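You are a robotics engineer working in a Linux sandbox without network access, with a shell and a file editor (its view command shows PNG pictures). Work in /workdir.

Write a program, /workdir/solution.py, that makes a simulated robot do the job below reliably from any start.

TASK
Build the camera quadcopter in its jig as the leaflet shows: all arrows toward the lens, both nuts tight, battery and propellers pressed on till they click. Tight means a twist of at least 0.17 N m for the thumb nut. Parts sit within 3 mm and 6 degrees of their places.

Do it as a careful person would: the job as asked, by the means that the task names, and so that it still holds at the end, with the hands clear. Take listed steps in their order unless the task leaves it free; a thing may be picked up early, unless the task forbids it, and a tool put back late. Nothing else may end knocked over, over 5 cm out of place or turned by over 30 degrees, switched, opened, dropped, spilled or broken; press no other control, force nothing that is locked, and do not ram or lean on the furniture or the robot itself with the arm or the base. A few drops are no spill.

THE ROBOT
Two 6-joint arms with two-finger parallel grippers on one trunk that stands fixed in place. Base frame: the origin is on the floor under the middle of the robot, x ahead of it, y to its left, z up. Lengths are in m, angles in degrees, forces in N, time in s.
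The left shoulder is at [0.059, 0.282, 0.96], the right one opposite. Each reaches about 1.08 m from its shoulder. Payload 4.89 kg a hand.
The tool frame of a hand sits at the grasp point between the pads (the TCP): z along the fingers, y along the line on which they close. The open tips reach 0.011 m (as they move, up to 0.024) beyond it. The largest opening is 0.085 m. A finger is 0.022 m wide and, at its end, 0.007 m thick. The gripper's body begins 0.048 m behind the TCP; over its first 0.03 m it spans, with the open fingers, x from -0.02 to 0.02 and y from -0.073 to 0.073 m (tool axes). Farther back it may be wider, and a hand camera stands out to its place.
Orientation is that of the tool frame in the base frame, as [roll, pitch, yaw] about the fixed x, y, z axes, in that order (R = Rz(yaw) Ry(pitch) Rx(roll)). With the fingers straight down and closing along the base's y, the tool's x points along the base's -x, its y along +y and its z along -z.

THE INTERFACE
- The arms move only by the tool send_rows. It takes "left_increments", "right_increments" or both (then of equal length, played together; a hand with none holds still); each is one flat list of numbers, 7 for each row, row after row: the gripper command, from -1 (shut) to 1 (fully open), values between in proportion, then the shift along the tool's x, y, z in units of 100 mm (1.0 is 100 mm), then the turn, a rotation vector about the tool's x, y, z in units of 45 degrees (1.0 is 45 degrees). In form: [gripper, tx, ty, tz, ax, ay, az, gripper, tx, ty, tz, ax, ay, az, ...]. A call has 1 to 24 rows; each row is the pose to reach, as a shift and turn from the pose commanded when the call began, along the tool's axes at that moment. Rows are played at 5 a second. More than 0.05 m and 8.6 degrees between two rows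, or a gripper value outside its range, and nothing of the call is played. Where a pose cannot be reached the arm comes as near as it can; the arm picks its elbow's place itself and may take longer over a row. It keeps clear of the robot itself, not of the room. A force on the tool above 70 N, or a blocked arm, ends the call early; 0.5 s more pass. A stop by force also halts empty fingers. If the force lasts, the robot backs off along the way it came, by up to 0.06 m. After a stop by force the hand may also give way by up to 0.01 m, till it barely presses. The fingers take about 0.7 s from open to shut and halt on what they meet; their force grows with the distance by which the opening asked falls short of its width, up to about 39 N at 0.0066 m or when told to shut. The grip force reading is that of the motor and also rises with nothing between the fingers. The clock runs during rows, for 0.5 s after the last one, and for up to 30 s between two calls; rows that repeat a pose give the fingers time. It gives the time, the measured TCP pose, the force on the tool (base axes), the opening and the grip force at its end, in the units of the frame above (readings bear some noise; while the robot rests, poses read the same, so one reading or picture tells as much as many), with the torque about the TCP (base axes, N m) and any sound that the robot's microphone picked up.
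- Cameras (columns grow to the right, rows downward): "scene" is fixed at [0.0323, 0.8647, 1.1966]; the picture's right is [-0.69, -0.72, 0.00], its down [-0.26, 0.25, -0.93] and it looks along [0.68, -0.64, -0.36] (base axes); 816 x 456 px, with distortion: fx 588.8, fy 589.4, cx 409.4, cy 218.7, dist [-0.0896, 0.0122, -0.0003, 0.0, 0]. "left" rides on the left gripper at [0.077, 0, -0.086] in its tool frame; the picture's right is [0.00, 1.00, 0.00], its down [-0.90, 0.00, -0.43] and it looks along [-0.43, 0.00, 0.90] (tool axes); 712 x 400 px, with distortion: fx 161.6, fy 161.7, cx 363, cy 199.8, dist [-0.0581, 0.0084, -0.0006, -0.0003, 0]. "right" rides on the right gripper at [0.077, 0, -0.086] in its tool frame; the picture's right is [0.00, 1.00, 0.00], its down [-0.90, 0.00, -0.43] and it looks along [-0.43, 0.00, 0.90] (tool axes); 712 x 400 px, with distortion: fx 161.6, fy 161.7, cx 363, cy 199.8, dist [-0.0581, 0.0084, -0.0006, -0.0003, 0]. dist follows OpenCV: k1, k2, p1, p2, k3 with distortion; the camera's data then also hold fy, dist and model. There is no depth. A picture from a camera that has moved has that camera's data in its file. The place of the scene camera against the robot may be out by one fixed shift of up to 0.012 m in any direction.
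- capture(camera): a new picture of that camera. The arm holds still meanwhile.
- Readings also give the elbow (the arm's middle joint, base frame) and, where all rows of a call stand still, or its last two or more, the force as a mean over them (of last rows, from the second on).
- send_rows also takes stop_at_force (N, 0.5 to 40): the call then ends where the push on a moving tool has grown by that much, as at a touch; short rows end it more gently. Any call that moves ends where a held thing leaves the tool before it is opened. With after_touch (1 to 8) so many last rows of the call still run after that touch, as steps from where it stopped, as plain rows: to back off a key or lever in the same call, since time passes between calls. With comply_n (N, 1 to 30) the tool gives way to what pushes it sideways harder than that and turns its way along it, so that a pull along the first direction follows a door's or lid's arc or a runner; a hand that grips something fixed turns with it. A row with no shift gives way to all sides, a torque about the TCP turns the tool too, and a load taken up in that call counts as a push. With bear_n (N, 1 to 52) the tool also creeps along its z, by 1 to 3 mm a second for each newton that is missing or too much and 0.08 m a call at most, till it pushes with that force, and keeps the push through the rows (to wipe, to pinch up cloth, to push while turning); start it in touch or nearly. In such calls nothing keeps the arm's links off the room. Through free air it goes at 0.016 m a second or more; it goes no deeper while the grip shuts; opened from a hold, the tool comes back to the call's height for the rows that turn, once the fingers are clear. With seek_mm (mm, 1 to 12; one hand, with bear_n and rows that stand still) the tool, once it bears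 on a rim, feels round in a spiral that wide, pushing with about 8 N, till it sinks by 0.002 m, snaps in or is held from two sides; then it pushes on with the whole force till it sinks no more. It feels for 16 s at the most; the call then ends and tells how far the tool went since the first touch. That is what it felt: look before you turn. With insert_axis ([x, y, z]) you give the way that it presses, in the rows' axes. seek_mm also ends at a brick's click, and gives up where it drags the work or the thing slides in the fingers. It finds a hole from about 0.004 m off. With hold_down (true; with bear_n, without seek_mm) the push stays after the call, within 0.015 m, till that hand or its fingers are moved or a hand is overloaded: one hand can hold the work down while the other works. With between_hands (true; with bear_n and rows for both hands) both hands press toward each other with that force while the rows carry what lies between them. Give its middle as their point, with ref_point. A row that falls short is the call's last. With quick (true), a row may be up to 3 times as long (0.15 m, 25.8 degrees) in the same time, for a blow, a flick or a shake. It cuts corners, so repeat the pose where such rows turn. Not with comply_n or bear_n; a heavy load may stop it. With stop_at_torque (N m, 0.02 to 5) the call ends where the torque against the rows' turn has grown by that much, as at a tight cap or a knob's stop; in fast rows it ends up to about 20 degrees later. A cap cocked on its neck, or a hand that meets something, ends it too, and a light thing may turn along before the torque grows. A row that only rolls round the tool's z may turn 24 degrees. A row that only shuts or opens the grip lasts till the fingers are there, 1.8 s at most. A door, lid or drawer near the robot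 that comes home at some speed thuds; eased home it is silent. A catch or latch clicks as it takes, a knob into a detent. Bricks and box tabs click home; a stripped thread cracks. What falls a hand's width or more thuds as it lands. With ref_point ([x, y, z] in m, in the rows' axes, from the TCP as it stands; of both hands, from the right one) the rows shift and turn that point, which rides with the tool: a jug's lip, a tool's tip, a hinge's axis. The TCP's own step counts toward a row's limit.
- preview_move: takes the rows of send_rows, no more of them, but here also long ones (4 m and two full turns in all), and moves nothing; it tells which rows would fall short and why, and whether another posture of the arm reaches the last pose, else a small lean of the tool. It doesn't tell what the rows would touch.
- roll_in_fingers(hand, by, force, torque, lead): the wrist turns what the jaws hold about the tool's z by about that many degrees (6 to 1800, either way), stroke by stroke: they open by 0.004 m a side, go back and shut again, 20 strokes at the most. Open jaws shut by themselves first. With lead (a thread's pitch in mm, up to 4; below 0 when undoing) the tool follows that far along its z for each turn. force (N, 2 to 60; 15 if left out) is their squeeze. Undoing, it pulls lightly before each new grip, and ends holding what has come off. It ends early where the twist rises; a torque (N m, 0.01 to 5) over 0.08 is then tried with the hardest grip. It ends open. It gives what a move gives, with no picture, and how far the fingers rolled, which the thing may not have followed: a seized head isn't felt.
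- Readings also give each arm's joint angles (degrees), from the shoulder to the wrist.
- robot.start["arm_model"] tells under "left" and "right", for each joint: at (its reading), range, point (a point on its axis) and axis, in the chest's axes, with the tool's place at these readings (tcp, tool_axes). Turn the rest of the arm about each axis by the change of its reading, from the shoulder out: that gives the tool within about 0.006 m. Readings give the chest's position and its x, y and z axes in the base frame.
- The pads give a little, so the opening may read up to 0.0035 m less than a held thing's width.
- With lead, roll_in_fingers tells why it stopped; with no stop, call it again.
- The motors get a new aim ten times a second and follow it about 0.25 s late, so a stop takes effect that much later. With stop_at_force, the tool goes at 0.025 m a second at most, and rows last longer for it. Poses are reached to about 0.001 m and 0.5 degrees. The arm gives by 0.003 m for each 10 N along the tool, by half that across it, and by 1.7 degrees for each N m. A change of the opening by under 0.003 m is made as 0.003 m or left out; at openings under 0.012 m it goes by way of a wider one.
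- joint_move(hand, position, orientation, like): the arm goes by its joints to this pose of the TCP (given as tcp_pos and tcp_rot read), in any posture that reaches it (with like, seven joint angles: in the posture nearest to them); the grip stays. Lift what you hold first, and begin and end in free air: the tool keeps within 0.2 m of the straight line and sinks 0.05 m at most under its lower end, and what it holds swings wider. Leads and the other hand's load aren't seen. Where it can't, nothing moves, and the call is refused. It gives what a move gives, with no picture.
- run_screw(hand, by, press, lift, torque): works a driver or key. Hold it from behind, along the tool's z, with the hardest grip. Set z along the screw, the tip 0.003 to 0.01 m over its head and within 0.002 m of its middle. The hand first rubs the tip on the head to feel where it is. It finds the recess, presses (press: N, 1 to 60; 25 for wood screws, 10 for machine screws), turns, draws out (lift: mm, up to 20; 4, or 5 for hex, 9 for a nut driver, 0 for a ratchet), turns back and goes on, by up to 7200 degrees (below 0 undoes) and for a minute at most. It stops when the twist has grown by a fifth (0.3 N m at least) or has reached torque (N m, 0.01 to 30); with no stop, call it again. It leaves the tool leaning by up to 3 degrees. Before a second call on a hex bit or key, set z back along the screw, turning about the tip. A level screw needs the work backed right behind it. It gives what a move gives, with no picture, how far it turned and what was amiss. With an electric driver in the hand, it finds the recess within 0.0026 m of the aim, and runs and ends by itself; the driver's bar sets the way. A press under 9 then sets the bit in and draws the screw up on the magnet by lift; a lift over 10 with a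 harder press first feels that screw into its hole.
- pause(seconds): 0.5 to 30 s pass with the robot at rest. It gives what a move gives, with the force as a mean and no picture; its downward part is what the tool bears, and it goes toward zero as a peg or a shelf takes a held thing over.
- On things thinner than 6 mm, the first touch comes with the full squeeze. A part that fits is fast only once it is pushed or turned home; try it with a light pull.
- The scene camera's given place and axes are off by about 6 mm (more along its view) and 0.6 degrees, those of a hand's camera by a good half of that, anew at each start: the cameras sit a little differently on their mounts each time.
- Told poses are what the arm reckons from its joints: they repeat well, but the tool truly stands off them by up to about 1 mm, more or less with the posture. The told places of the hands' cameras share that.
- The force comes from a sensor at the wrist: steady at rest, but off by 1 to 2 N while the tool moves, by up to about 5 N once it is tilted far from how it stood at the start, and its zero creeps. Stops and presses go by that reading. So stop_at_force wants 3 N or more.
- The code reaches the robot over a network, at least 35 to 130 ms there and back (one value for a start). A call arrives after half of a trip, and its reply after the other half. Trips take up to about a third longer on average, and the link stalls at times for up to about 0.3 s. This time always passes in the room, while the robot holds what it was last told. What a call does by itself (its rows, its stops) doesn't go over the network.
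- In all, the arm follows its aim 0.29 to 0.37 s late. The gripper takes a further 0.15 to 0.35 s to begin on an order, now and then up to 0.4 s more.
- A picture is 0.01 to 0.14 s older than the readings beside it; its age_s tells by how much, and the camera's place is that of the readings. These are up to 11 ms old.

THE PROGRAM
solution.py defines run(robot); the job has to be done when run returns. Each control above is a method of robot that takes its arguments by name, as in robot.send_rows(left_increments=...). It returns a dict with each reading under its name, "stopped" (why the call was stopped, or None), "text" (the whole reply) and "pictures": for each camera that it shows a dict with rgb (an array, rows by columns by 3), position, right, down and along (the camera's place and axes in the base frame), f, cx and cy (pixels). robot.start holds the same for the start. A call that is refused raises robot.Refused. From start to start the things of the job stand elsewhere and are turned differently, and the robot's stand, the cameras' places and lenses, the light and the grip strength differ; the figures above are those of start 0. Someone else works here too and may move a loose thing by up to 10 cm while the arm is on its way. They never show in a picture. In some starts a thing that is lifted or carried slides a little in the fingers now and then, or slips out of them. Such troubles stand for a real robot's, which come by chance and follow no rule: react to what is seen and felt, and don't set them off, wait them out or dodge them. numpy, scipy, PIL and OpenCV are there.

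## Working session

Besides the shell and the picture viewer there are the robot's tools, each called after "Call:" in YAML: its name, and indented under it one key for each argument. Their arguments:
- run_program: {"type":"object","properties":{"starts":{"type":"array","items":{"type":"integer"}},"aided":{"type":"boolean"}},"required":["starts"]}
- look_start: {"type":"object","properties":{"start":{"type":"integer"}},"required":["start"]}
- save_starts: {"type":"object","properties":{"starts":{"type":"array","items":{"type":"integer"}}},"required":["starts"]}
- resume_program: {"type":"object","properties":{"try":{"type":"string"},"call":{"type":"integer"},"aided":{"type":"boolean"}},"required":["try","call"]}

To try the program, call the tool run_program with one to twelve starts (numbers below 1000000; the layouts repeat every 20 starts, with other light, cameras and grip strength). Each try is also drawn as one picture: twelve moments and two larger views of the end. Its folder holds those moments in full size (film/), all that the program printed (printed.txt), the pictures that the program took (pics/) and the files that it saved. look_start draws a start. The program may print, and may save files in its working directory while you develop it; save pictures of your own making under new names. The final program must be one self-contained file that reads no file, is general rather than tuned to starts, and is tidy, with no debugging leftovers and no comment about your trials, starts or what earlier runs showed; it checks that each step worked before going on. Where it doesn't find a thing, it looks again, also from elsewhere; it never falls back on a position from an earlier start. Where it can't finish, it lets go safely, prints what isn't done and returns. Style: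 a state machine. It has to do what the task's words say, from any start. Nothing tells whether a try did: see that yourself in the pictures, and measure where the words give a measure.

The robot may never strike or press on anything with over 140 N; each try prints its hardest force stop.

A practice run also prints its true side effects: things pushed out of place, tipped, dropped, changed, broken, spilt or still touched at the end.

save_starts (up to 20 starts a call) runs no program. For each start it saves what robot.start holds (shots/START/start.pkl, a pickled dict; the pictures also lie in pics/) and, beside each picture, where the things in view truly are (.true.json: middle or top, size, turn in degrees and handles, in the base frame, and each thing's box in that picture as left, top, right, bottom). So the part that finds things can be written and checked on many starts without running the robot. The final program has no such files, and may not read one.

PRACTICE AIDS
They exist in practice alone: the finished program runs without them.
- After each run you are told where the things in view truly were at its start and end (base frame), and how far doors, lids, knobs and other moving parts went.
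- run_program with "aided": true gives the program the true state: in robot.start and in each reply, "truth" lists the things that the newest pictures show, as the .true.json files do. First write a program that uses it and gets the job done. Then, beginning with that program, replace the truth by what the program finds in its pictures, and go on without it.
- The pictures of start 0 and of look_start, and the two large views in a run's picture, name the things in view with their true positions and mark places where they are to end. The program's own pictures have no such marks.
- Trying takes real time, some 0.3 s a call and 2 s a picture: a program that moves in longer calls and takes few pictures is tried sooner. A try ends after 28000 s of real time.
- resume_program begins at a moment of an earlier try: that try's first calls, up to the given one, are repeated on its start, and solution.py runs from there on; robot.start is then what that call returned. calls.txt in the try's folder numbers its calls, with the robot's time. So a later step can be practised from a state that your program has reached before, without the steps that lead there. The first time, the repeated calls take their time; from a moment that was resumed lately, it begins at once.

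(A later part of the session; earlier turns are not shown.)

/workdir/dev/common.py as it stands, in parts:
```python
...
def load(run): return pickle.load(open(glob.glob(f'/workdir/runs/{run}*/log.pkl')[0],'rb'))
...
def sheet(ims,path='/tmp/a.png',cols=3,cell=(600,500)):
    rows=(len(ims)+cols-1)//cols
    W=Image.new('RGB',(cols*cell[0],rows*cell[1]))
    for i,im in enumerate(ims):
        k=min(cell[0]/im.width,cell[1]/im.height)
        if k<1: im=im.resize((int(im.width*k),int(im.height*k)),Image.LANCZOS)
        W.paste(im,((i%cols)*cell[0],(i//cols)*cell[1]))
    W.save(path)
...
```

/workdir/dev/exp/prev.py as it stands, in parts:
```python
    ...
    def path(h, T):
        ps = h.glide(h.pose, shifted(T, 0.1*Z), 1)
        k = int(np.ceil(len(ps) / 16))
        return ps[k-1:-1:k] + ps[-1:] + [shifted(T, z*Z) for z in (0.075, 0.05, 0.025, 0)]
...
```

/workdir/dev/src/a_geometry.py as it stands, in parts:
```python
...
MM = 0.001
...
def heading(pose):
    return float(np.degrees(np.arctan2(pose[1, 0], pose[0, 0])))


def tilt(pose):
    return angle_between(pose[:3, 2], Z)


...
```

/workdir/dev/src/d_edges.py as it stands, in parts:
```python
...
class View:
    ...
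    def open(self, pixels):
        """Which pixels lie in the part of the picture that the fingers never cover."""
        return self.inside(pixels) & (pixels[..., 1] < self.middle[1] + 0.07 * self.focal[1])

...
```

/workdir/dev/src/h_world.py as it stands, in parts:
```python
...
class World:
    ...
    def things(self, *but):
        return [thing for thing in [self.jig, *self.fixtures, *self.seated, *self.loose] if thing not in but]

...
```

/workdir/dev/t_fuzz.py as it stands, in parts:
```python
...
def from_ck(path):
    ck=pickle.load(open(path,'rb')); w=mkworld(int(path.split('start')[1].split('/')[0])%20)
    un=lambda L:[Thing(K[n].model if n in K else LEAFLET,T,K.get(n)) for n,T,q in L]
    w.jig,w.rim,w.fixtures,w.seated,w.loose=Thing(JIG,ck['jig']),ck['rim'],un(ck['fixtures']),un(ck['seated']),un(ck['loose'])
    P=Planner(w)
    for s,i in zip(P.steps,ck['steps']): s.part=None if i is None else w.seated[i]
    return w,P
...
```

```bash
cd /workdir; cat > /tmp/a.py <<'E'
import sys; sys.path[:0]=['/workdir/dev']
from t_fuzz import *
w,P=from_ck('runs/041_start222/ck292.pkl')
print('jig',w.jig.pose[:3,3], 'rim', w.rim)
for t in w.things(): print(t.kind.name if t.kind else '-', (t.centre/MM).round(), round(tilt(t.pose)), round(heading(t.pose)))
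R=pickle.load(open('runs/041_start222/log.pkl','rb'))
for i,r in enumerate(R):
    if r['tag'][1]=='flight controller' and i<95: print(i,r['tag'],r['side'],(r['tool'][:3,3]/MM).round(), round(180-tilt(r['tool'])), round(heading(r['tool'])))
E
python /tmp/a.py; ls runs/041_start222/pics | sed -n 70,100p | tr '\n' ' '; cat runs/041_start222/printed.txt | head -20; ls runs/041_start222/film
```

```text
jig [ 0.63 -0.05  0.74] rim [[-1.     0.     0.4  ]
 [-0.707  0.707 -0.096]
 [ 1.    -0.    -0.95 ]
 [ 0.961  0.278 -1.008]
 [ 0.     1.    -0.545]
 [ 0.707  0.707 -1.011]
 [-0.707 -0.707 -0.166]
 [ 0.    -1.    -0.645]
 [ 0.958 -0.287 -1.035]
 [ 0.707 -0.707 -1.078]]
- [630. -50. 776.] 0 -180
- [945. -61. 875.] 0 176
propeller board [732. 225. 747.] 0 74
plate rest [ 664. -277.  746.] 0 3
hardware board [ 510. -315.  747.] 0 0
motor arm [581. -99. 780.] 0 -135
motor arm [679. -99. 780.] 0 -45
motor arm [679.  -1. 780.] 0 45
motor arm [581.  -1. 780.] 0 135
clamp plate [618. -50. 780.] 0 -180
speed controller [630. -50. 776.] 0 -180
flight camera [559. -50. 782.] 0 -180
top deck [ 668. -324.  758.] 0 -176
battery [ 483. -421.  751.] 0 118
green propeller [620.  54. 751.] 16 37
green propeller [769.  -4. 746.] 0 67
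orange propeller [ 460. -150.  746.] 0 90
orange propeller [761. 255. 754.] 0 40
thumb nut [440.  15. 747.] 0 -1
thumb nut [ 499. -515.  747.] 0 0
spacer sleeve [ 781. -404.  753.] 0 6
spacer sleeve [ 495. -226.  753.] 0 -2
flight controller [ 942. -342.  760.] 96 165
91 ['inspect', 'flight controller'] right [ 871. -448.  783.] 0 70
92 ['inspect', 'flight controller'] right [ 823. -404.  814.] 0 70
93 ['inspect', 'flight controller'] right [ 872. -450.  783.] 0 71
94 ['inspect', 'flight controller'] right [ 824. -405.  813.] 0 71
098_left.png 103_left.json 103_left.png 107_left.json 107_left.png 109_left.json 109_left.png 116_left.json 116_left.png 118_left.json 118_left.png 124_right.json 124_right.png 126_right.json 126_right.png 131_right.json 131_right.png 135_right.json 135_right.png 142_left.json 142_left.png 144_left.json 144_left.png 149_left.json 149_left.png 154_left.json 154_left.png 156_left.json 156_left.png 163_left.json 163_left.png Setback in take: the fingers did not close on the flight controller as they should
Setback in examine: the right hand did not get where it was sent (stopped in row 7 (right hand): the force on the tool passed its limit at 70 N (the readings are from after the stop); the commanded pose is now the measured one)
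Not fitted: flight controller, spacer sleeve, spacer sleeve, top deck, thumb nut, thumb nut, battery, orange propeller, green propeller, orange propeller, green propeller
real 551 cpu 77 seated 7
00_0s.png
01_24s.png
02_60s.png
03_87s.png
04_130s.png
05_164s.png
06_218s.png
07_273s.png
08_341s.png
09_436s.png
10_576s.png
11_683s.png
```

View /workdir/runs/041_start222/film.png

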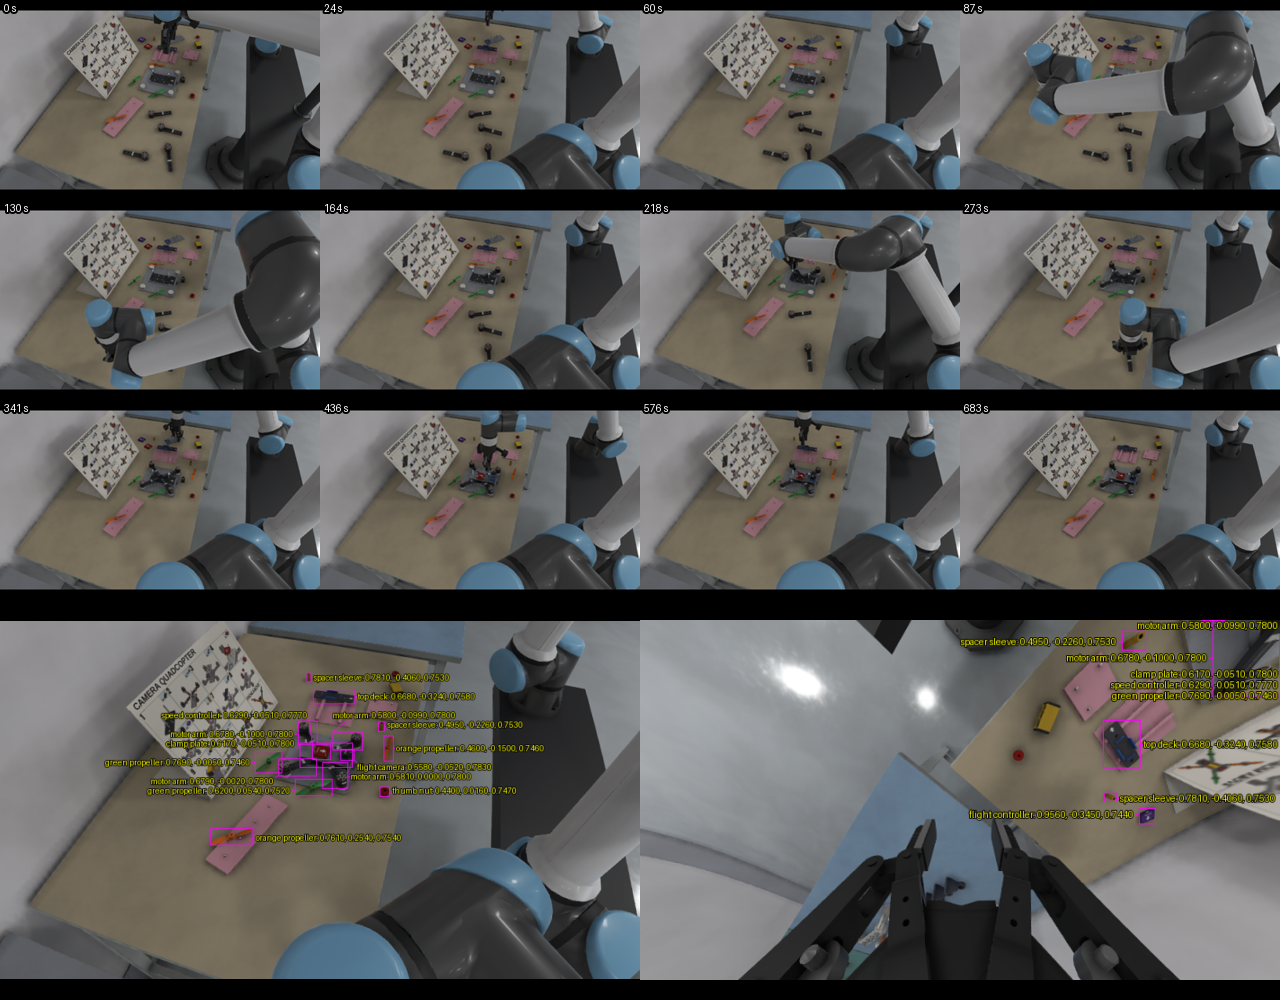

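```bash
cd /workdir; cat > /tmp/a.py <<'E'
import sys; sys.path[:0]=['/workdir/dev']
from t_fuzz import *
R=pickle.load(open('runs/041_start222/log.pkl','rb'))
ims=[]
for i,r in enumerate(R[93:104],93):
    print(i,r['tag'],r['side'],(r['tool'][:3,3]/MM).round(), round(180-tilt(r['tool'])), round(heading(r['tool'])))
for i in (95,96,97,98):
    im=Image.fromarray(R[i]['rgb']); ImageDraw.Draw(im).text((2,2),str(i),fill='yellow'); ims.append(im)
sheet(ims,cols=2,cell=(800,450))
E
python /tmp/a.py; cat dev/src/f_jig.py; grep -n "LEAFLET\|UNSEEN" dev/src/c_models.py; sed -n 1,120p dev/src/e_search.py
```

```text
93 ['inspect', 'flight controller'] right [ 872. -450.  783.] 0 71
94 ['inspect', 'flight controller'] right [ 824. -405.  813.] 0 71
95 ['inspect', 'flight controller'] right [ 870. -359.  853.] 0 153
96 ['inspect', 'flight controller'] right [ 980. -354.  863.] 8 152
97 ['inspect', 'flight controller'] right [ 995. -434.  866.] 8 -177
98 ['inspect', 'flight controller'] right [ 883. -440.  854.] 0 -177
99 ['search', None] left [566. 449. 852.] 0 180
100 ['search', None] left [727. 450. 854.] 0 180
101 ['search', None] left [886. 451. 855.] 0 180
102 ['search', None] left [888. 280. 854.] 0 180
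103 ['search', None] left [727. 280. 854.] 0 180
from c_models import *  # DEV
from e_tumble import *  # DEV


# ---------------------------------------------------------------- finding the jig, and the cameras' true mounts

def find_jig(views):
    """The pose of the jig, by the pattern of its dark base plate and light pads, and how well it matches."""
    step = 4 * MM
    patch = plan_grid(np.zeros(3), 0.13, step)
    best = (-1, None)
    templates = []
    for yaw in range(0, 360, 6):
        x, y = (patch @ turn(Z, yaw))[..., :2].transpose(2, 0, 1) / MM
        pads = np.hypot(abs(x) - 77.8, abs(y) - 77.8)
        plate = np.maximum(abs(x - 12) - 68, abs(y) - 28)
        layers = [(pads < 13, (pads > 15) & (pads < 22)), ((plate > 3) & (plate < 20), plate < -1)]
        templates.append((yaw, sum(light / light.sum() - dark / dark.sum() for light, dark in layers).astype(np.float32)))
    middle = np.mean([view.eye for view in views], axis=0)
    for drop in np.arange(0.2, 0.45, 0.02):
        grid = plan_grid(middle + (0.15, 0, -drop), 0.36, step)
        shade = np.mean([sample(np.log(view.smooth.sum(2, np.float32) / SHADES + 20), view.project(grid)) for view in views], axis=0)
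        shade = np.clip(shade - cv2.GaussianBlur(shade, (0, 0), 12), -0.5, 0.4)
        for yaw, template in templates:
            _, match, _, (column, row) = cv2.minMaxLoc(cv2.matchTemplate(shade, template, cv2.TM_CCORR))
            if match > best[0]:
                spot = grid[row + len(patch) // 2, column + len(patch) // 2]
                best = match, frame(turn(Z, yaw), spot - 18 * MM * Z)
    pose, outlines = fit(JIG, best[1], views, (5, 4, 3, 2), (0.02, (0.01, 0.01, 10)))
    return pose, support(outlines, 2.5)


def calibrate(views, pose, mount, height_spread):
    """The jig's pose and the camera's mount that together explain views from several sides, and how well."""
    prior = pose
    stiffness = np.diag(0.1 / np.r_[0.01, 0.01, height_spread, np.radians([0.1, 0.1, 5]), np.array([2.2, 2.2, 3.5]) * MM, np.radians([0.22] * 3)] ** 2)
    for reach in (8, 6, 4, 3, 2, 1.5):
        outlines = []
        for view in views:
            view.remount(mount)
            outlines.append(Outline(view, JIG, pose).measure(reach))
        jacobian = np.vstack([np.c_[o.jacobian(pose[:3, 3]),
                                    -o.jacobian(o.view.eye) @ np.kron(np.eye(2), o.view.pose[:3, :3])] for o in outlines])
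        weight = np.concatenate([o.weight * INDEPENDENT / max(INDEPENDENT, o.weight.sum()) for o in outlines])
        step = robust_step(jacobian, np.concatenate([o.offset for o in outlines]), weight, max(0.35, reach / 4), stiffness,
                           np.r_[difference(prior, pose), difference(np.eye(4), mount)])
        pose, mount = nudged(pose, step[:6]), mount @ nudged(np.eye(4), step[6:])
    for view in views:
        view.remount(mount)
    return pose, mount, support(outlines)


def find_leaflet(views, jig):
    """The pose of the leaflet that stands behind the jig, by the white line of its foot."""
    plan = Plan(views, apply(jig, (-0.25, 0, 0)), (0.15, 0.5), 5 * MM)
    patch = plan_grid(np.zeros(3), (0.14, 0.24), plan.step)
    best = (-1, None)
    for yaw in range(-30, 31, 2):
        rotation = turn(Z, heading(jig) + yaw)
        x, y = np.moveaxis(patch @ rotation, -1, 0)[:2]
        foot = (abs(x + 0.01) < 0.01) & (abs(y) < 0.208)
        beside = (abs(x) < 0.02) & (abs(y) < 0.235) & ~foot
        match = cv2.filter2D(plan.layer("white", 0), -1, (foot / foot.sum() - beside / beside.sum()).astype(np.float32),
                             borderType=cv2.BORDER_CONSTANT)
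        if match.max() > best[0]:
            best = match.max(), frame(rotation, plan.grid.reshape(-1, 3)[match.argmax()])
    return best[1], best[0]
116:LEAFLET = Model([lump([(x, y, z) for y in (-216, 216) for x, z in ((5, 0), (-85, 270), (-195, 0))], "white")])
117:UNSEEN = Model([lump([(x, y, z) for y in (-300, 300) for x, z in ((-140, 0), (-210, 270), (-400, 0))], "white")])
from c_models import *  # DEV
from d_edges import *  # DEV


# ---------------------------------------------------------------- finding things on the table

SURE, PLAUSIBLE, DOUBTFUL, FAINT = 0.55, 0.42, 0.3, 0.25


class Plan:
    """Maps, as from straight above, of how likely each colour is at some height over the table."""

    def __init__(self, views, centre, half, step=2.5 * MM):
        self.views, self.step, self.level = views, step, centre[2]
        self.grid = plan_grid(centre, half, step)
        self.shape = self.grid.shape[:2]
        self.layers = {}

    def sightings(self, millimetres):
        """For each view: the cells it sees at this height, their tints, and how well it sees them."""
        for view in self.views:
            drop = view.eye[2] - self.level - millimetres * MM
            aside = (self.grid[..., 0] - view.eye[0]) ** 2 + (self.grid[..., 1] - view.eye[1]) ** 2
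            cells = np.flatnonzero(aside < (1.7 * drop) ** 2)
            pixels = view.project(self.grid.reshape(-1, 3)[cells] + millimetres * MM * Z)
            seen = view.open(pixels)
            cells = cells[seen]
            yield cells, view.tint_at(pixels[seen]), (1 + aside.ravel()[cells] / drop ** 2) ** -4 / drop

    def layer(self, colour, millimetres):
        if millimetres not in self.layers:
            totals, weights = np.zeros((len(CHANCES), np.prod(self.shape)), np.float32), np.full(np.prod(self.shape), 1e-3)
            for cells, tints, weight in self.sightings(millimetres):
                weights[cells] += weight
                for total, chance in zip(totals, CHANCES.values()):
                    total[cells] += np.sqrt(chance[tints].clip(0)) * weight
            self.layers[millimetres] = {name: np.square(total / weights).astype(np.float16) for name, total in zip(CHANCES, totals)}
        return self.layers[millimetres]["laden" if colour == "pink" else colour].reshape(self.shape).astype(np.float32)

    def tabletop(self):
        """The outline of the largest patch that has the table's colour."""
        patches = ndimage.label(ndimage.binary_opening(self.layer("table", 0) > 0.6, iterations=2))[0]
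        return ConvexHull(self.grid[patches == 1 + np.bincount(patches.ravel())[1:].argmax()][:, :2]).equations

    def clues(self, kind, known, rim):
        """A few spots, apart from the known things and from one another, that show most of a kind's colours."""
        seen = sum(len(points) * np.max([self.layer(colour, height) for height in (0, 6, 12, 18)], axis=0)
                   for colour, points in kind.model.patches.items() if colour not in ("hole", "metal"))
        taken = cKDTree(np.vstack([thing.skin for thing in known])[:, :2]).query(self.grid[..., :2], distance_upper_bound=7 * MM)[0] < 1
        seen = ndimage.gaussian_filter(seen * ~taken * (inset(rim, self.grid) > 5 * MM), kind.model.radius / 3 / self.step)
        spots = []
        for _ in range(4):
            spots.append(self.grid.reshape(-1, 3)[seen.argmax()])
            seen[np.linalg.norm(self.grid - spots[-1], axis=2) < 0.1] = 0
        return spots

    def peaks(self, kind, lift, count):
        """The poses at which a kind, upright and lift millimetres over the table, matches best."""
        pose, layers = stencil(kind.model, self.step)
        size, turns = len(layers[0][2]), int(np.radians(kind.period) * kind.model.radius / (2 * self.step))
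        best, best_yaw = np.zeros(self.shape, np.float32), np.zeros(self.shape)
        for yaw in np.linspace(0, kind.period, max(1, turns), endpoint=False):
            spin = cv2.getRotationMatrix2D((size // 2, size // 2), -yaw, 1)
            match = sum(cv2.filter2D(self.layer(colour, 6 * round((height + lift) / 6)), -1,
                                     cv2.warpAffine(mask, spin, (size, size)), borderType=cv2.BORDER_CONSTANT)
                        for colour, height, mask in layers)
            better = match > best
            best[better], best_yaw[better] = match[better], yaw
        tops = np.argwhere((best == ndimage.maximum_filter(best, 5)) & (best > 0.12))
        tops = sorted(map(tuple, tops), key=lambda cell: -best[cell])[:count]
        return [frame(turn(Z, best_yaw[cell]), self.grid[cell] + lift * MM * Z) @ pose for cell in tops]


def plan_grid(centre, half, step):
    """A grid of level points: rows run along y, columns along x."""
    xs, ys = (np.arange(-np.ceil(h / step), np.ceil(h / step) + 1) * step for h in np.ones(2) * half)
    return np.stack([*np.meshgrid(xs, ys), np.zeros((len(ys), len(xs)))], -1) + centre


def lying(model, rotation):
    """The pose of a model turned so, centred over the origin and standing on z = 0."""
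    corners = model.vertices @ rotation.T
    return frame(rotation, np.r_[-(rotation @ model.centre)[:2], -corners[:, 2].min()])


@functools.lru_cache(maxsize=None)
def stencil(model, step):
    """The model's look from above: for each colour its height and a mask that favours it and shuns its rim."""
    pose = lying(model, np.eye(3))
    grid = plan_grid(np.zeros(3), model.radius + 8 * MM, step)
    fine = cv2.resize(grid, None, fx=3, fy=3)
    eye = 5 * Z
    depth, which, face = model.cast(apply(inverse(pose), eye), unit(fine - eye).reshape(-1, 3) @ pose[:3, :3])
    colours = model.colours(which, face).reshape(fine.shape[:2])
    layers = []
    for colour in set(colours.ravel()) - {""}:
        patch = colours == colour
        away = ndimage.distance_transform_edt(~patch) * step / 3
        rim = (away > 1.5 * MM) & (away < 6 * MM)
        mask = cv2.resize((patch / patch.sum() - 0.7 * rim / rim.sum()).astype(np.float32), grid.shape[:2], interpolation=cv2.INTER_AREA)
        layers.append((colour, (eye[2] - np.median(depth[patch.ravel()])) / MM, 9 * mask, np.sqrt(patch.sum())))
    layers = [layer for layer in layers if layer[3] > 0.2 * max(other[3] for other in layers)]
    total = sum(layer[3] for layer in layers)
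    return pose, [(colour, height, mask * np.float32(share / total)) for colour, height, mask, share in layers]


def best_views(views, point, count):
    """The views that show a point best."""
    shown = [view for view in views if view.open(view.project(point)) and view.inside(view.project(point), 15)]
    return sorted(shown, key=lambda view: np.linalg.norm((view.eye - point) * [1.3, 1.3, 1]))[:count]


def quality(outlines):
    """How well a fitted model agrees with the pictures, in its edges and in its colours."""
    alike = sum(o.trust @ o.likeness(o.pixels - 1.5 * o.normal, o.pixels + 1.5 * o.normal) for o in outlines)
    return float(np.sqrt(support(outlines, 0.9) * alike / (sum(o.trust.sum() for o in outlines) + 5)))


def inset(rim, points):
    """How far inside a convex outline, given by its sides' equations, the points lie."""
```

View /tmp/a.png

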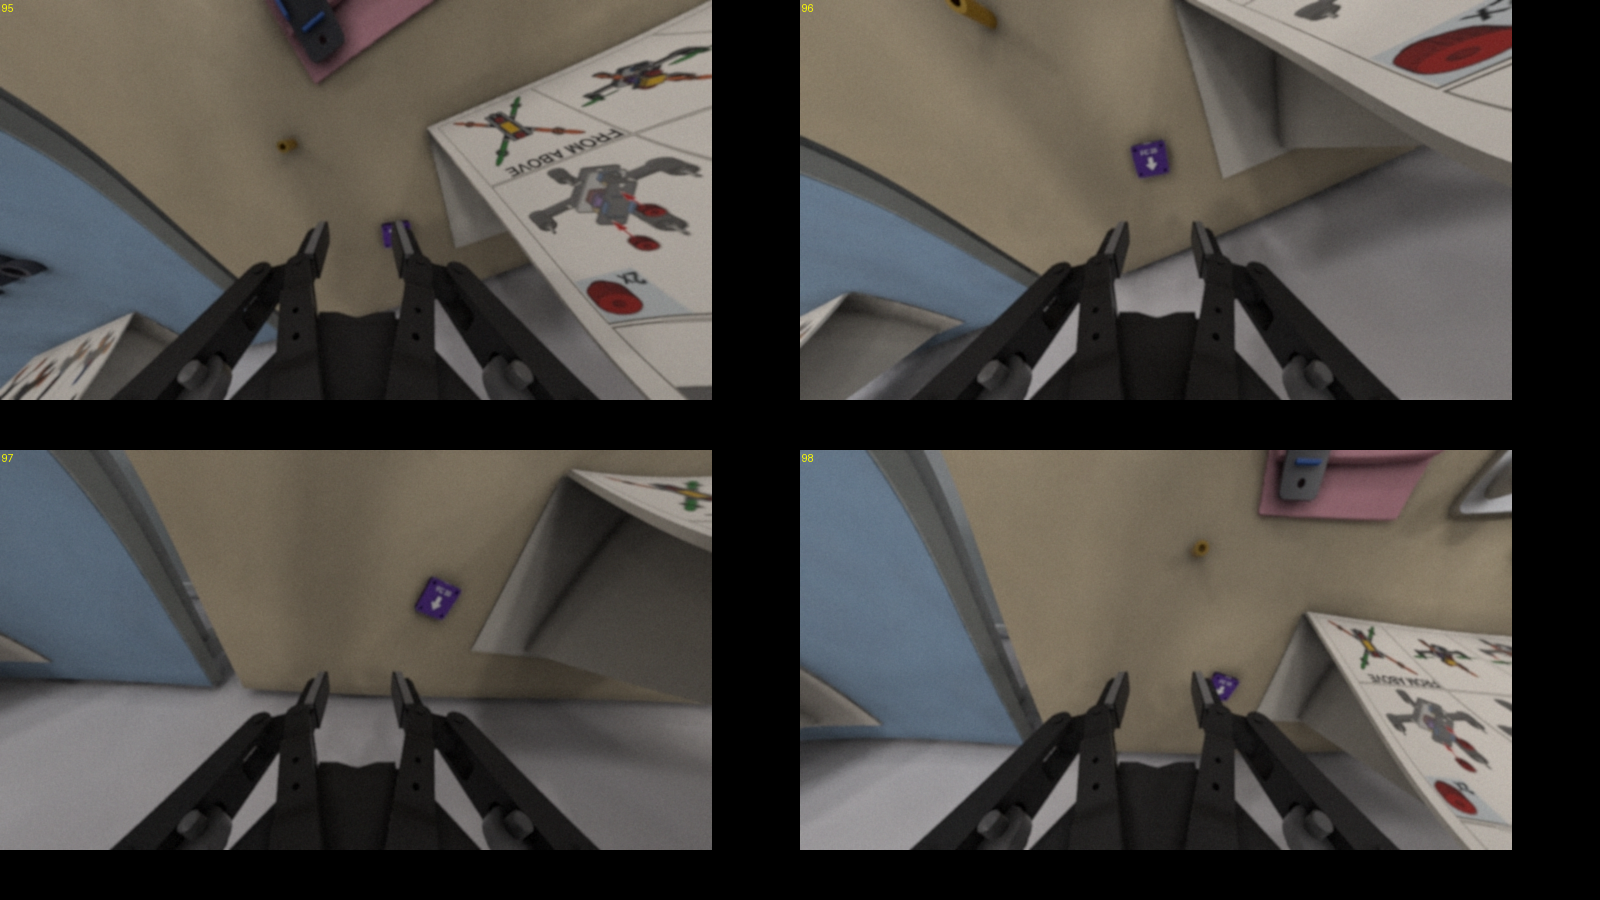

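```bash
cd /workdir; cat dev/t_plan.py | head -50; cat dev/common.py | head -80; sed -n 120,203p dev/src/e_search.py; cat dev/src/c_hand_shape.py
```

```text
"""offline planner test on the detected layouts"""
import sys; sys.path[:0]=['/workdir/dev']
from common import *
from i_plan import *
from fake import Fake
K={k.name:k for k in TRAYS+PARTS}
def mkworld(l):
    r=Fake(l,[]); w=World([Hand(r,s,Ear()) for s in('left','right')])
    F=pickle.load(open(f'/workdir/dev/found/{l}.pkl','rb'))
    w.jig=Thing(JIG,F[0][1]); w.fixtures=[Thing(LEAFLET,F[1][1])]+[Thing(K[n].model,T,K[n]) for n,T,q in F[2:5]]
    w.loose=[Thing(K[n].model,T,K[n]) for n,T,q in F[5:]]
    w.rim=ConvexHull(np.array([apply(w.jig.pose,(x,y,0))[:2] for x in(-.3,.24) for y in(-.58,.58)])).equations
    return w
if __name__=='__main__':
  for l in map(int,sys.argv[1:]):
    w=mkworld(l); P=Planner(w); txt=''; t=time.time(); worst=0
    for st in P.steps:
        for k in range(8):
            t1=time.time(); m=P.move_for(st); worst=max(worst,time.time()-t1)
            if not m:
                txt+=f' {st.kind.name[:3]}:NONE'; p=next((p for p in w.loose if p.kind is st.kind),None) or Thing(st.kind.model,np.eye(4),st.kind)
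                if p in w.loose: w.loose.remove(p)
                p.pose=w.jig.pose@st.seat if not st.carrier else st.carrier.part.pose@st.seat; st.part=p; w.seated.append(p); break
            pitch=f'p{m.taking.grip.pitch}' if m.taking.grip.pitch else ''
            t0=tilt(m.part.pose); m.part.pose=m.leaving.pose
            if not m.step:
                R=m.leaving.pose[:3,:3]; R=align(R@m.part.model.settled(-R[2]),-Z)@R
                m.part.pose=shifted(lying(m.part.model,R),np.r_[m.part.centre[:2],w.table])
                if t0>25 or tilt(m.leaving.pose)>1: pitch=f'T{t0:.0f}>{tilt(m.leaving.pose):.0f}>{tilt(R):.0f}'
            if m.step:
                if pitch or m.cost>6: txt+=f' {st.kind.name[:3]}:{m.cost-2:.0f}{pitch}'
                w.loose.remove(m.part); w.seated.append(m.part); st.part=m.part; break
            txt+=f' [{m.part.kind.name[:3]}{pitch}]'
    print(l,f'{time.time()-t:.0f}s/{worst:.0f}',txt,flush=True)
import sys,pickle,glob,json,time; sys.path[:0]=['/workdir/dev','/workdir/dev/src']
from d_edges import *
from PIL import Image, ImageDraw
np.set_printoptions(precision=3,suppress=True,linewidth=200)
def load(run): return pickle.load(open(glob.glob(f'/workdir/runs/{run}*/log.pkl')[0],'rb'))
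def mkview(c,mount=np.eye(4)):
    tool=c['tool'] if 'tool' in c else frame(c['tR'],c['tp'])
    v=View(c,tool,mount); v.screens=[(hand_shape(int(round(min(c['width'],.085)/MM))),tool)]; v.c=c; v.side=c['side']; return v
def gam(a,g=.7): return Image.fromarray((255*(np.clip(a,0,255)/255)**g).astype('u1'))
def sheet(ims,path='/tmp/a.png',cols=3,cell=(600,500)):
    rows=(len(ims)+cols-1)//cols
    W=Image.new('RGB',(cols*cell[0],rows*cell[1]))
    for i,im in enumerate(ims):
        k=min(cell[0]/im.width,cell[1]/im.height)
        if k<1: im=im.resize((int(im.width*k),int(im.height*k)),Image.LANCZOS)
        W.paste(im,((i%cols)*cell[0],(i//cols)*cell[1]))
    W.save(path)
def overlay(view,outs,s=5,box=None,pad=12,gamma=0.7):
    px=np.vstack([o.pixels for o in outs])
    if box is None:
        if not len(px): return Image.new('RGB',(10,10))
        lo=np.maximum(px.min(0)-pad,0).astype(int);hi=np.minimum(px.max(0)+pad,view.size).astype(int)
    else: lo,hi=np.array(box[:2]),np.array(box[2:])
    im=gam(view.rgb[lo[1]:hi[1],lo[0]:hi[0]],gamma).resize(tuple(((hi-lo)*s).astype(int)),Image.BICUBIC)
    d=ImageDraw.Draw(im)
    for o in outs:
        for p,n,f,w in zip(o.pixels,o.normal,o.offset,o.weight):
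            a=(p-lo+.5)*s;b=(p+n*f-lo+.5)*s
            if w>0.1: d.line([*a,*b],fill='red')
            d.rectangle([a[0]-.5,a[1]-.5,a[0]+.5,a[1]+.5],fill='cyan' if w>0.1 else 'magenta')
    return im
def crop(view,point,half=.05,s=4,gamma=.7):
    p=view.project(np.array(point)[None])[0]; r=max(8,int(half*161.6/np.linalg.norm(point-view.eye)))
    im=gam(view.rgb,gamma).crop((int(p[0]-r),int(p[1]-r),int(p[0]+r),int(p[1]+r)))
    return im.resize((int(2*r*s),)*2,Image.BICUBIC)
def euler(T): return np.r_[T[:3,3]*1000,Rotation.from_matrix(T[:3,:3]).as_euler('xyz',degrees=True)].round(2)
def survey(run,tags=('calib','survey')):
    d=glob.glob(f'/workdir/runs/{run}*/')[0]; info=pickle.load(open(d+'info.pkl','rb'))
    V=[mkview(c,info[c['side']][1]) for c in load(run) if c['tag'][0] in tags]
    return V,info['left'][0]
def truth(layout):
    out=[]
    for f in glob.glob(f'/workdir/shots/{layout%20}/pics/*.true.json'):
        for t in json.load(open(f))['things']:
            if not any(t['name']==u['name'] and t['centre']==u['centre'] for u in out): out.append(t)
    return out
def orth(v,T,xr,yr,z,s):
    xs=np.arange(xr[0],xr[1],1/s); ys=np.arange(yr[1],yr[0],-1/s)
    P=apply(T,np.stack([*np.meshgrid(xs,ys),np.full((len(ys),len(xs)),z)],-1)*MM)
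    return cv2.remap(v.rgb,v.project(P).astype('f4'),None,cv2.INTER_CUBIC),P
def ticks(im,xr,yr,s,step):
    d=ImageDraw.Draw(im)
    for x in range(int(np.ceil(xr[0]/step))*step,int(xr[1]),step):
        d.text(((x-xr[0])*s+2,0),str(x),fill='yellow')
        for y in range(int(np.ceil(yr[0]/step))*step,int(yr[1]),step):
            u,v=(x-xr[0])*s,(yr[1]-y)*s
            d.line([u-2,v,u+2,v],fill='cyan');d.line([u,v-2,u,v+2],fill='cyan')
    for y in range(int(np.ceil(yr[0]/step))*step,int(yr[1]),step): d.text((0,(yr[1]-y)*s-10),str(y),fill='yellow')
    return im
def mosaic(V,T,xr,yr,z,s):
    best=None
    for v in V:
        im,P=orth(v,T,xr,yr,z,s); px=v.project(P)
        d=np.linalg.norm((P-v.eye)[...,:2],axis=-1)+10*(~v.inside(px,2)|(px[...,1]>215))
        if best is None: best,out=d,im
        else: m=d<best; best[m]=d[m]; out[m]=im[m]
    return out
    """How far inside a convex outline, given by its sides' equations, the points lie."""
    return -(points[..., :2] @ rim[:, :2].T + rim[:, 2]).max(-1)


def neighbours(thing, others):
    return [other for other in others if other is not thing
            and np.linalg.norm(other.centre - thing.centre) < other.model.radius + thing.model.radius + 0.03]


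def screens_near(thing, others):
    """Those of the others that may stand between a camera and the thing, as (model, pose) pairs."""
    return [(other.model, other.pose) for other in neighbours(thing, others)]


def overlap(thing, others):
    """The share of a thing that lies inside any of the others."""
    core = apply(thing.pose, thing.model.core)
    gaps = [other.gap(core) for other in neighbours(thing, others)]
    return float(np.mean(np.min(gaps, axis=0) < 0)) if gaps else 0.0


def levelled(model, pose, table):
    """The nearest pose in which a model stands upright on the table, if that is near."""
    level = frame(align(pose[:3, 2], Z) @ pose[:3, :3])
    level = shifted(level, apply(pose, model.centre) - apply(level, model.centre))
    level[2, 3] = table
    return [level] * int(np.abs(apply(pose, model.vertices) - apply(level, model.vertices)).max() < 4 * MM)


def hover(thing, others, table):
    """How far a thing is from resting on the table or on any of the others; below zero if it is sunk into them."""
    return min([thing.skin[:, 2].min() - table] + [other.gap(thing.skin).min() for other in neighbours(thing, others)])


def grounded(thing, others, table):
    """The thing, set onto what lies under it if it was fitted a little too high or too low."""
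    gap = hover(thing, others, table)
    if abs(gap) < 3 * MM and abs(thing.skin[:, 2].min() - table) > 0.1 * MM:
        thing.pose = shifted(thing.pose, -gap * Z)
    return thing


def refine(thing, views, others, table, reaches=(9, 7, 5, 3, 2), stride=2):
    """Fit a thing to the views; one that stands level on the table is held to that."""
    model, screens, guess = thing.model, screens_near(thing, others), thing.pose
    pose, outlines = fit(model, guess, views, reaches, (10 * MM, 15), screens, stride)
    thing.pose, thing.quality = min((pose @ end for end in thing.kind.ends), key=tilt), quality(outlines)
    propped = any(other.gap(thing.skin).min() < 1.5 * MM for other in neighbours(thing, others))
    trials = ([(level, reaches[-2:], 0.88 if propped else 0.7) for level in levelled(model, thing.pose, table)]
              or [(level, reaches, 1.0) for level in levelled(model, guess, table)])
    for level, reaches, share in trials:
        pose, outlines = fit(model, level, views, reaches, ((0.01, 0.01, 1e-5), (0.01, 0.01, 15)), screens, stride)
        if quality(outlines) > share * thing.quality:
            thing.pose, thing.quality = pose, quality(outlines)
    return thing


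def seeds(kind, plan, known, rim):
    """Poses at which a kind might stand, the likeliest first: on the table, then higher up."""
    for lift in (0, 7, 14):
        poses = plan.peaks(kind, lift, 60)
        centres = np.reshape([apply(pose, kind.model.centre) for pose in poses], (-1, 3))
        free = np.min([other.gap(centres) for other in known], axis=0) > (kind not in TRAYS) * 2.5 * MM
        yield from list(itertools.compress(poses, free & (inset(rim, centres) > 3 * MM)))[:kind.count + (3 if lift else 8)]


def search(kind, wanted, plan, known, rim):
    """The best matches for a kind in the plan, wanted at the most, that take no known thing's place."""
    found = []
    for seed in seeds(kind, plan, known, rim):
        centre = apply(seed, kind.model.centre)
        if any(thing.quality > SURE and np.linalg.norm((thing.centre - centre)[:2]) < 12 * MM for thing in found):
            continue
        views = best_views(plan.views, centre, 5)
        tried = [grounded(refine(Thing(kind.model, seed @ lookalike, kind), views, known, plan.level), known, plan.level)
                 for lookalike in kind.lookalikes if views]
        ranked = found + [thing for thing in tried if thing.quality > DOUBTFUL and overlap(thing, known) < 0.15]
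        found = []
        for thing in sorted(ranked, key=lambda thing: -thing.quality):
            if overlap(thing, found) < 0.1 and all(np.linalg.norm(other.centre - thing.centre) > 11 * MM for other in found):
                found.append(thing)
        if sum(thing.quality > SURE for thing in found) >= wanted:
            break
    return found[:wanted]
from b_solids import *  # DEV


# ---------------------------------------------------------------- the shape of a hand

FULL_OPENING = 85 * MM
DOWN = np.diag([-1.0, 1.0, -1.0])
CAMERA = frame(turn(Y, -25.5) @ turn(Z, 90), (77 * MM, 0, -86 * MM))


def tip_reach(opening):
    """How far the fingertips stand beyond the TCP at this opening."""
    return (11 + 57 * (np.sqrt(1 - ((opening / MM / 2 - 5.1) / 57) ** 2) - 0.755)) * MM


@functools.lru_cache(maxsize=None)
def hand_shape(millimetres):
    """The gripper and its camera in the tool frame, at an opening in whole millimetres."""
    w, tip = millimetres / 2, tip_reach(millimetres * MM) / MM
    swing = np.radians(46) * (1 - millimetres / 85)
    crank = np.array([30.6 + 32 * np.cos(swing - 0.13), -83.5 + 32 * np.sin(swing - 0.13)])
    sections = [(11.2, [(w, tip), (w + 7.5, tip), (w + 8.5, tip - 18), (w + 8.5, tip - 38), (w, tip - 38)]),
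                (8.5, [(w + 7, tip - 9), (w + 12, tip - 13), (w + 15, tip - 40), (w + 7, tip - 40)]),
                (14, [(w + 1, tip - 39), (w + 13, tip - 37), (w + 30, tip - 45), (w + 32, tip - 54), (w + 1, tip - 50)]),
                (14, [(w + 32, tip - 49), (w + 10, tip - 49), crank + (8, 2), crank + (3, -8), (25, -90)]),
                (20, [(w + 1, tip - 41), (w + 12, tip - 39), (w + 15, tip - 46), (21, -80), (6, -80)])]
    solids = [lump([(x, side * y, z) for x in (-half, half) for y, z in outline], "hand")
              for side in (-1, 1) for half, outline in sections]
    solids.append(lump([(x * i, y * j, z) for i in (-1, 1) for j in (-1, 1)
                        for x, y, z in ((20, 24, -48), (26, 34, -78), (38, 42, -105))], "hand"))
    return Model(solids)


WRIST = Model([prism(circle(0, 0, 45), -300, -100, "hand", edges=""),
               lump([(x, y, z) for x in (35, 98) for y in (-22, 22) for z in (-125, -80)], "hand")])
```

```bash
cd /workdir; cat dev/src/e_tumble.py
```

```text
from e_search import *  # DEV


# ---------------------------------------------------------------- finding a part that may lie any way up

QUARTER_TURNS = Rotation.create_group("O").as_matrix()


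class Surprise:
    """How much better each colour explains the pixels of a view than the known things do."""

    def __init__(self, view, colours, known, box):
        pixels = view.project(np.array(list(itertools.product(*np.linspace(*box, 5).T))))
        self.view, self.low = view, np.clip(pixels.min(0), 0, view.size - 2).astype(int)
        high = np.clip(pixels.max(0), self.low + 2, view.size).astype(int)
        grid = np.stack(np.meshgrid(*map(np.arange, self.low, high)), -1)
        self.rays, self.shape, tints = view.rays(grid), grid.shape[:2], view.tint_at(grid)
        self.depth = (view.eye[2] - box[0][2]) / np.maximum(-self.rays[:, 2], 1e-3)
        expected = np.full(len(self.rays), "table", "U6")
        for model, pose in view.screens + [(thing.model, thing.pose) for thing in known]:
            rows, self.depth[rows], expected[rows] = self.cover(model, pose)
        near = {colour: ndimage.maximum_filter((expected == colour).reshape(self.shape), 7 if colour == "hand" else 3)
                for colour in set(expected)}
        self.depth[near.pop("hand", np.zeros(self.shape, bool)).ravel()] = 0
        explained = np.max([CHANCES[colour][tints] * patch for colour, patch in near.items()] + [0 * tints], axis=0)
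        self.gains = {colour: (CHANCES[colour][tints] - explained).ravel().astype(np.float32) for colour in colours}

    def cover(self, model, pose):
        """The pixels at which a model would stand in front of all that is known, with its depth and colour there."""
        to_centre = apply(pose, model.centre) - self.view.eye
        rows = np.flatnonzero(to_centre @ to_centre - (self.rays @ to_centre) ** 2 < model.radius ** 2)
        depth, which, face = model.cast(apply(inverse(pose), self.view.eye), self.rays[rows] @ pose[:3, :3])
        front = depth < self.depth[rows]
        return rows[front], depth[front], model.colours(which, face)[front]

    def credit(self, model, pose):
        """The area that a model at a pose explains better than it was, less that which it explains worse."""
        rows, depth, colours = self.cover(model, pose)
        areas = (depth * (self.rays[rows] @ self.view.pose[:3, 2]) ** 1.5) ** 2 / self.view.focal.prod()
        return sum(areas[colours == colour] @ gains[rows[colours == colour]] for colour, gains in self.gains.items())

    def seen(self, points):
        """Those of the points that no known thing hides, and their pixels."""
        pixels = np.rint(self.view.project(points) - self.low).astype(int)
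        rows = np.flatnonzero(((pixels >= 0) & (pixels < self.shape[::-1])).all(1))
        cells = pixels[rows, 1] * self.shape[1] + pixels[rows, 0]
        clear = np.linalg.norm(points[rows] - self.view.eye, axis=1) < self.depth[cells] + MM
        return rows[clear], cells[clear]


class Rummage:
    """A search through all poses of one kind within a box over the table."""

    STEP = 2.5 * MM

    def __init__(self, kind, views, known, centre, half, rim):
        self.kind, self.views, self.known, self.table = kind, views, known, centre[2]
        self.chance, patches = np.random.default_rng(0), kind.model.patches
        self.points = np.vstack(list(patches.values())) - kind.model.centre
        self.layers = np.repeat(np.arange(len(patches)), [len(points) for points in patches.values()])
        floor, heights = plan_grid(centre, half, self.STEP).transpose(1, 0, 2), np.arange(-1, 48) * self.STEP
        self.low, spots = floor[0, 0] + heights[0] * Z, floor.reshape(-1, 3)
        box = floor[0, 0], floor[-1, -1] + heights[-1] * Z
        self.surprises = {view: Surprise(view, patches, known, box) for view in views}
        total = np.zeros((len(patches), len(spots), len(heights)), np.float32)
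        weights = np.full(total.shape[1:], 0.3, np.float32)
        for view, surprise in self.surprises.items():
            slant = np.linalg.norm((spots - view.eye)[:, :2], axis=1) / (view.eye[2] - self.table)
            near = np.flatnonzero(slant < 1.4)
            weight = (1 + slant[near] ** 2) ** -2
            weights[near] += 0.4 * weight[:, None]
            for k, height in enumerate(heights):
                rows, cells = surprise.seen(spots[near] + height * Z)
                total[:, near[rows], k] += weight[rows] * [gains[cells] for gains in surprise.gains.values()]
                weights[near[rows], k] += 0.6 * weight[rows]
        total /= weights
        self.volume = total.reshape(len(patches), *floor.shape[:2], len(heights))
        self.volume[:, inset(rim, floor) < 0] = -1
        self.volume[:, [0, -1]] = self.volume[:, :, [0, -1]] = self.volume[..., [0, -1]] = -0.5

    def match(self, volume, rotations, centres):
        matches = np.empty(len(centres))
        for rows in (slice(start, start + 1000) for start in range(0, len(centres), 1000)):
            places = self.points @ rotations[rows].transpose(0, 2, 1) + (centres[rows] - self.low)[:, None]
            cells = np.moveaxis((places / self.STEP + 0.5).astype(np.int32), -1, 0)
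            matches[rows] = volume.ravel()[np.ravel_multi_index((self.layers, *cells), volume.shape, mode="clip")].mean(1)
        return matches

    def climb(self, volume, rotations, centres, strides, keep=None, freedom=1):
        """Let poses wander uphill by random strides. Gives the best of them, in order."""
        matches = self.match(volume, rotations, centres)
        levers = np.sqrt(np.sum(self.points ** 2) / len(self.points) - np.mean(self.points ** 2, axis=0))
        for stride in strides:
            steps = self.chance.normal(size=(2, len(centres), 3)) * stride * self.chance.uniform(0.1, 1, (2, len(centres), 1))
            tried = rotations @ Rotation.from_rotvec(freedom * steps[0] / levers).as_matrix(), centres + steps[1]
            better = (tried_matches := self.match(volume, *tried)) > matches
            rotations[better], centres[better], matches[better] = tried[0][better], tried[1][better], tried_matches[better]
        best = np.argsort(-matches)[:keep]
        return rotations[best], centres[best]

    def distinct(self, rotations, centres, count):
        """The first few poses that differ from one another."""
        ahead = rotations[:, :, 0] * bool(self.kind.period)
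        ahead = ahead if self.kind.period == 360 else (ahead[:, :, None] * ahead[:, None]).reshape(-1, 9)
        traits, chosen = np.c_[centres / 0.012, rotations[:, :, 2] / 0.6, ahead / 0.6], []
        for i, trait in enumerate(traits):
            if len(chosen) < count and np.all(np.linalg.norm(traits[chosen] - trait, axis=1) > 1):
                chosen.append(i)
        return rotations[chosen], centres[chosen]

    def swarm(self, count, freedom):
        """The best of many poses that are thrown at the clues and may turn about the axes that freedom picks."""
        clues = np.argpartition(-self.volume.ravel(), 3000)[:3000]
        odds = self.volume.ravel()[clues].astype(float).clip(0.01) ** 3
        layers, *cells = np.unravel_index(self.chance.choice(clues, count, p=odds / odds.sum()), self.volume.shape)
        anchors = (self.chance.random((count, len(self.layers))) * (layers[:, None] == self.layers)).argmax(1)
        rotations = Rotation.from_rotvec(self.chance.normal(0, 9, (count, 3)) * freedom).as_matrix()
        centres = self.low + np.transpose(cells) * self.STEP - np.einsum("nij,nj->ni", rotations, self.points[anchors])
        size, blurred = 0.3 * self.kind.model.radius, ndimage.gaussian_filter(self.volume, (0, 1.2, 1.2, 1.2))
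        for rounds, stride, keep in ((8, size, count // 4), (20, size / 2, count // 12), (50, 2 * MM, None)):
            rotations, centres = self.climb(blurred, rotations, centres, [stride] * rounds, keep, freedom)
        return self.distinct(rotations, centres, 8)

    def poses(self):
        """The poses that fit the colours best: upright ones, and free ones that are tried on all their sides."""
        rotations, centres = self.swarm(12000, 1)
        axis = np.eye(3)[np.abs(rotations[0, 2]).argmax()]
        level = align(rotations[0] @ axis * np.sign(rotations[0, 2] @ axis), Z) @ rotations[0] @ QUARTER_TURNS
        groups = [self.swarm(3000, Z), self.climb(self.volume, level, np.tile(centres[0], (len(level), 1)), []),
                  self.climb(self.volume, (rotations[:, None] @ QUARTER_TURNS).reshape(-1, 3, 3),
                             np.repeat(centres, len(level), 0), np.geomspace(3 * MM, MM, 120))]
        return [frame(rotation, centre - rotation @ self.kind.model.centre)
                for group in groups for rotation, centre in zip(*self.distinct(*group, 14))]

    def weigh(self, thing, views):
        """The colours and the edges that a thing accounts for, and how far it is from resting on anything."""
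        outlines = [Outline(view, thing.model, thing.pose, screens_near(thing, self.known)).measure(1.5) for view in views]
        return (np.mean([self.surprises[view].credit(thing.model, thing.pose) for view in views]),
                (support(outlines) - 0.3) * sum(outline.trust.sum() for outline in outlines) / len(views),
                abs(hover(thing, self.known, self.table)))

    def best(self, hints):
        """The likeliest thing, at one of the hinted poses or any other, if there is a likely one."""
        things, weights = [], []
        for pose in [*hints, *self.poses()]:
            views = best_views(self.views, apply(pose, self.kind.model.centre), 5)
            thing = views and refine(Thing(self.kind.model, pose, self.kind), views, self.known, self.table, (6, 4, 3, 2, 1.5))
            weight = thing and thing.quality > DOUBTFUL and self.weigh(thing, views)
            if weight and overlap(grounded(thing, self.known, self.table), self.known) < 0.15:
                things.append(thing)
                weights.append(weight)
        self.tried = []  # DEV
        if not things:
            return None
        colours, edges, gaps = np.transpose(weights)
        merits = (2 * colours / max(colours.max(), 0.15 * self.kind.model.radius ** 2) + 0.7 * edges / max(edges.max(), 1) - 0.07 * np.minimum(gaps / MM, 5)
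                  + [0.08 * (tilt(thing.pose) < 30) for thing in things])
        self.tried = sorted(zip(merits, weights, things), key=lambda t: -t[0])  # DEV
        note("rummage", self.kind.name, [(round(float(m), 2), round(t.quality, 2), round(c[0] * 1e6), round(tilt(t.pose))) for m, c, t in self.tried[:4]])  # DEV
        best = merits.argmax()
        return things[best] if colours[best] > 0 or things[best].quality > PLAUSIBLE else None
```

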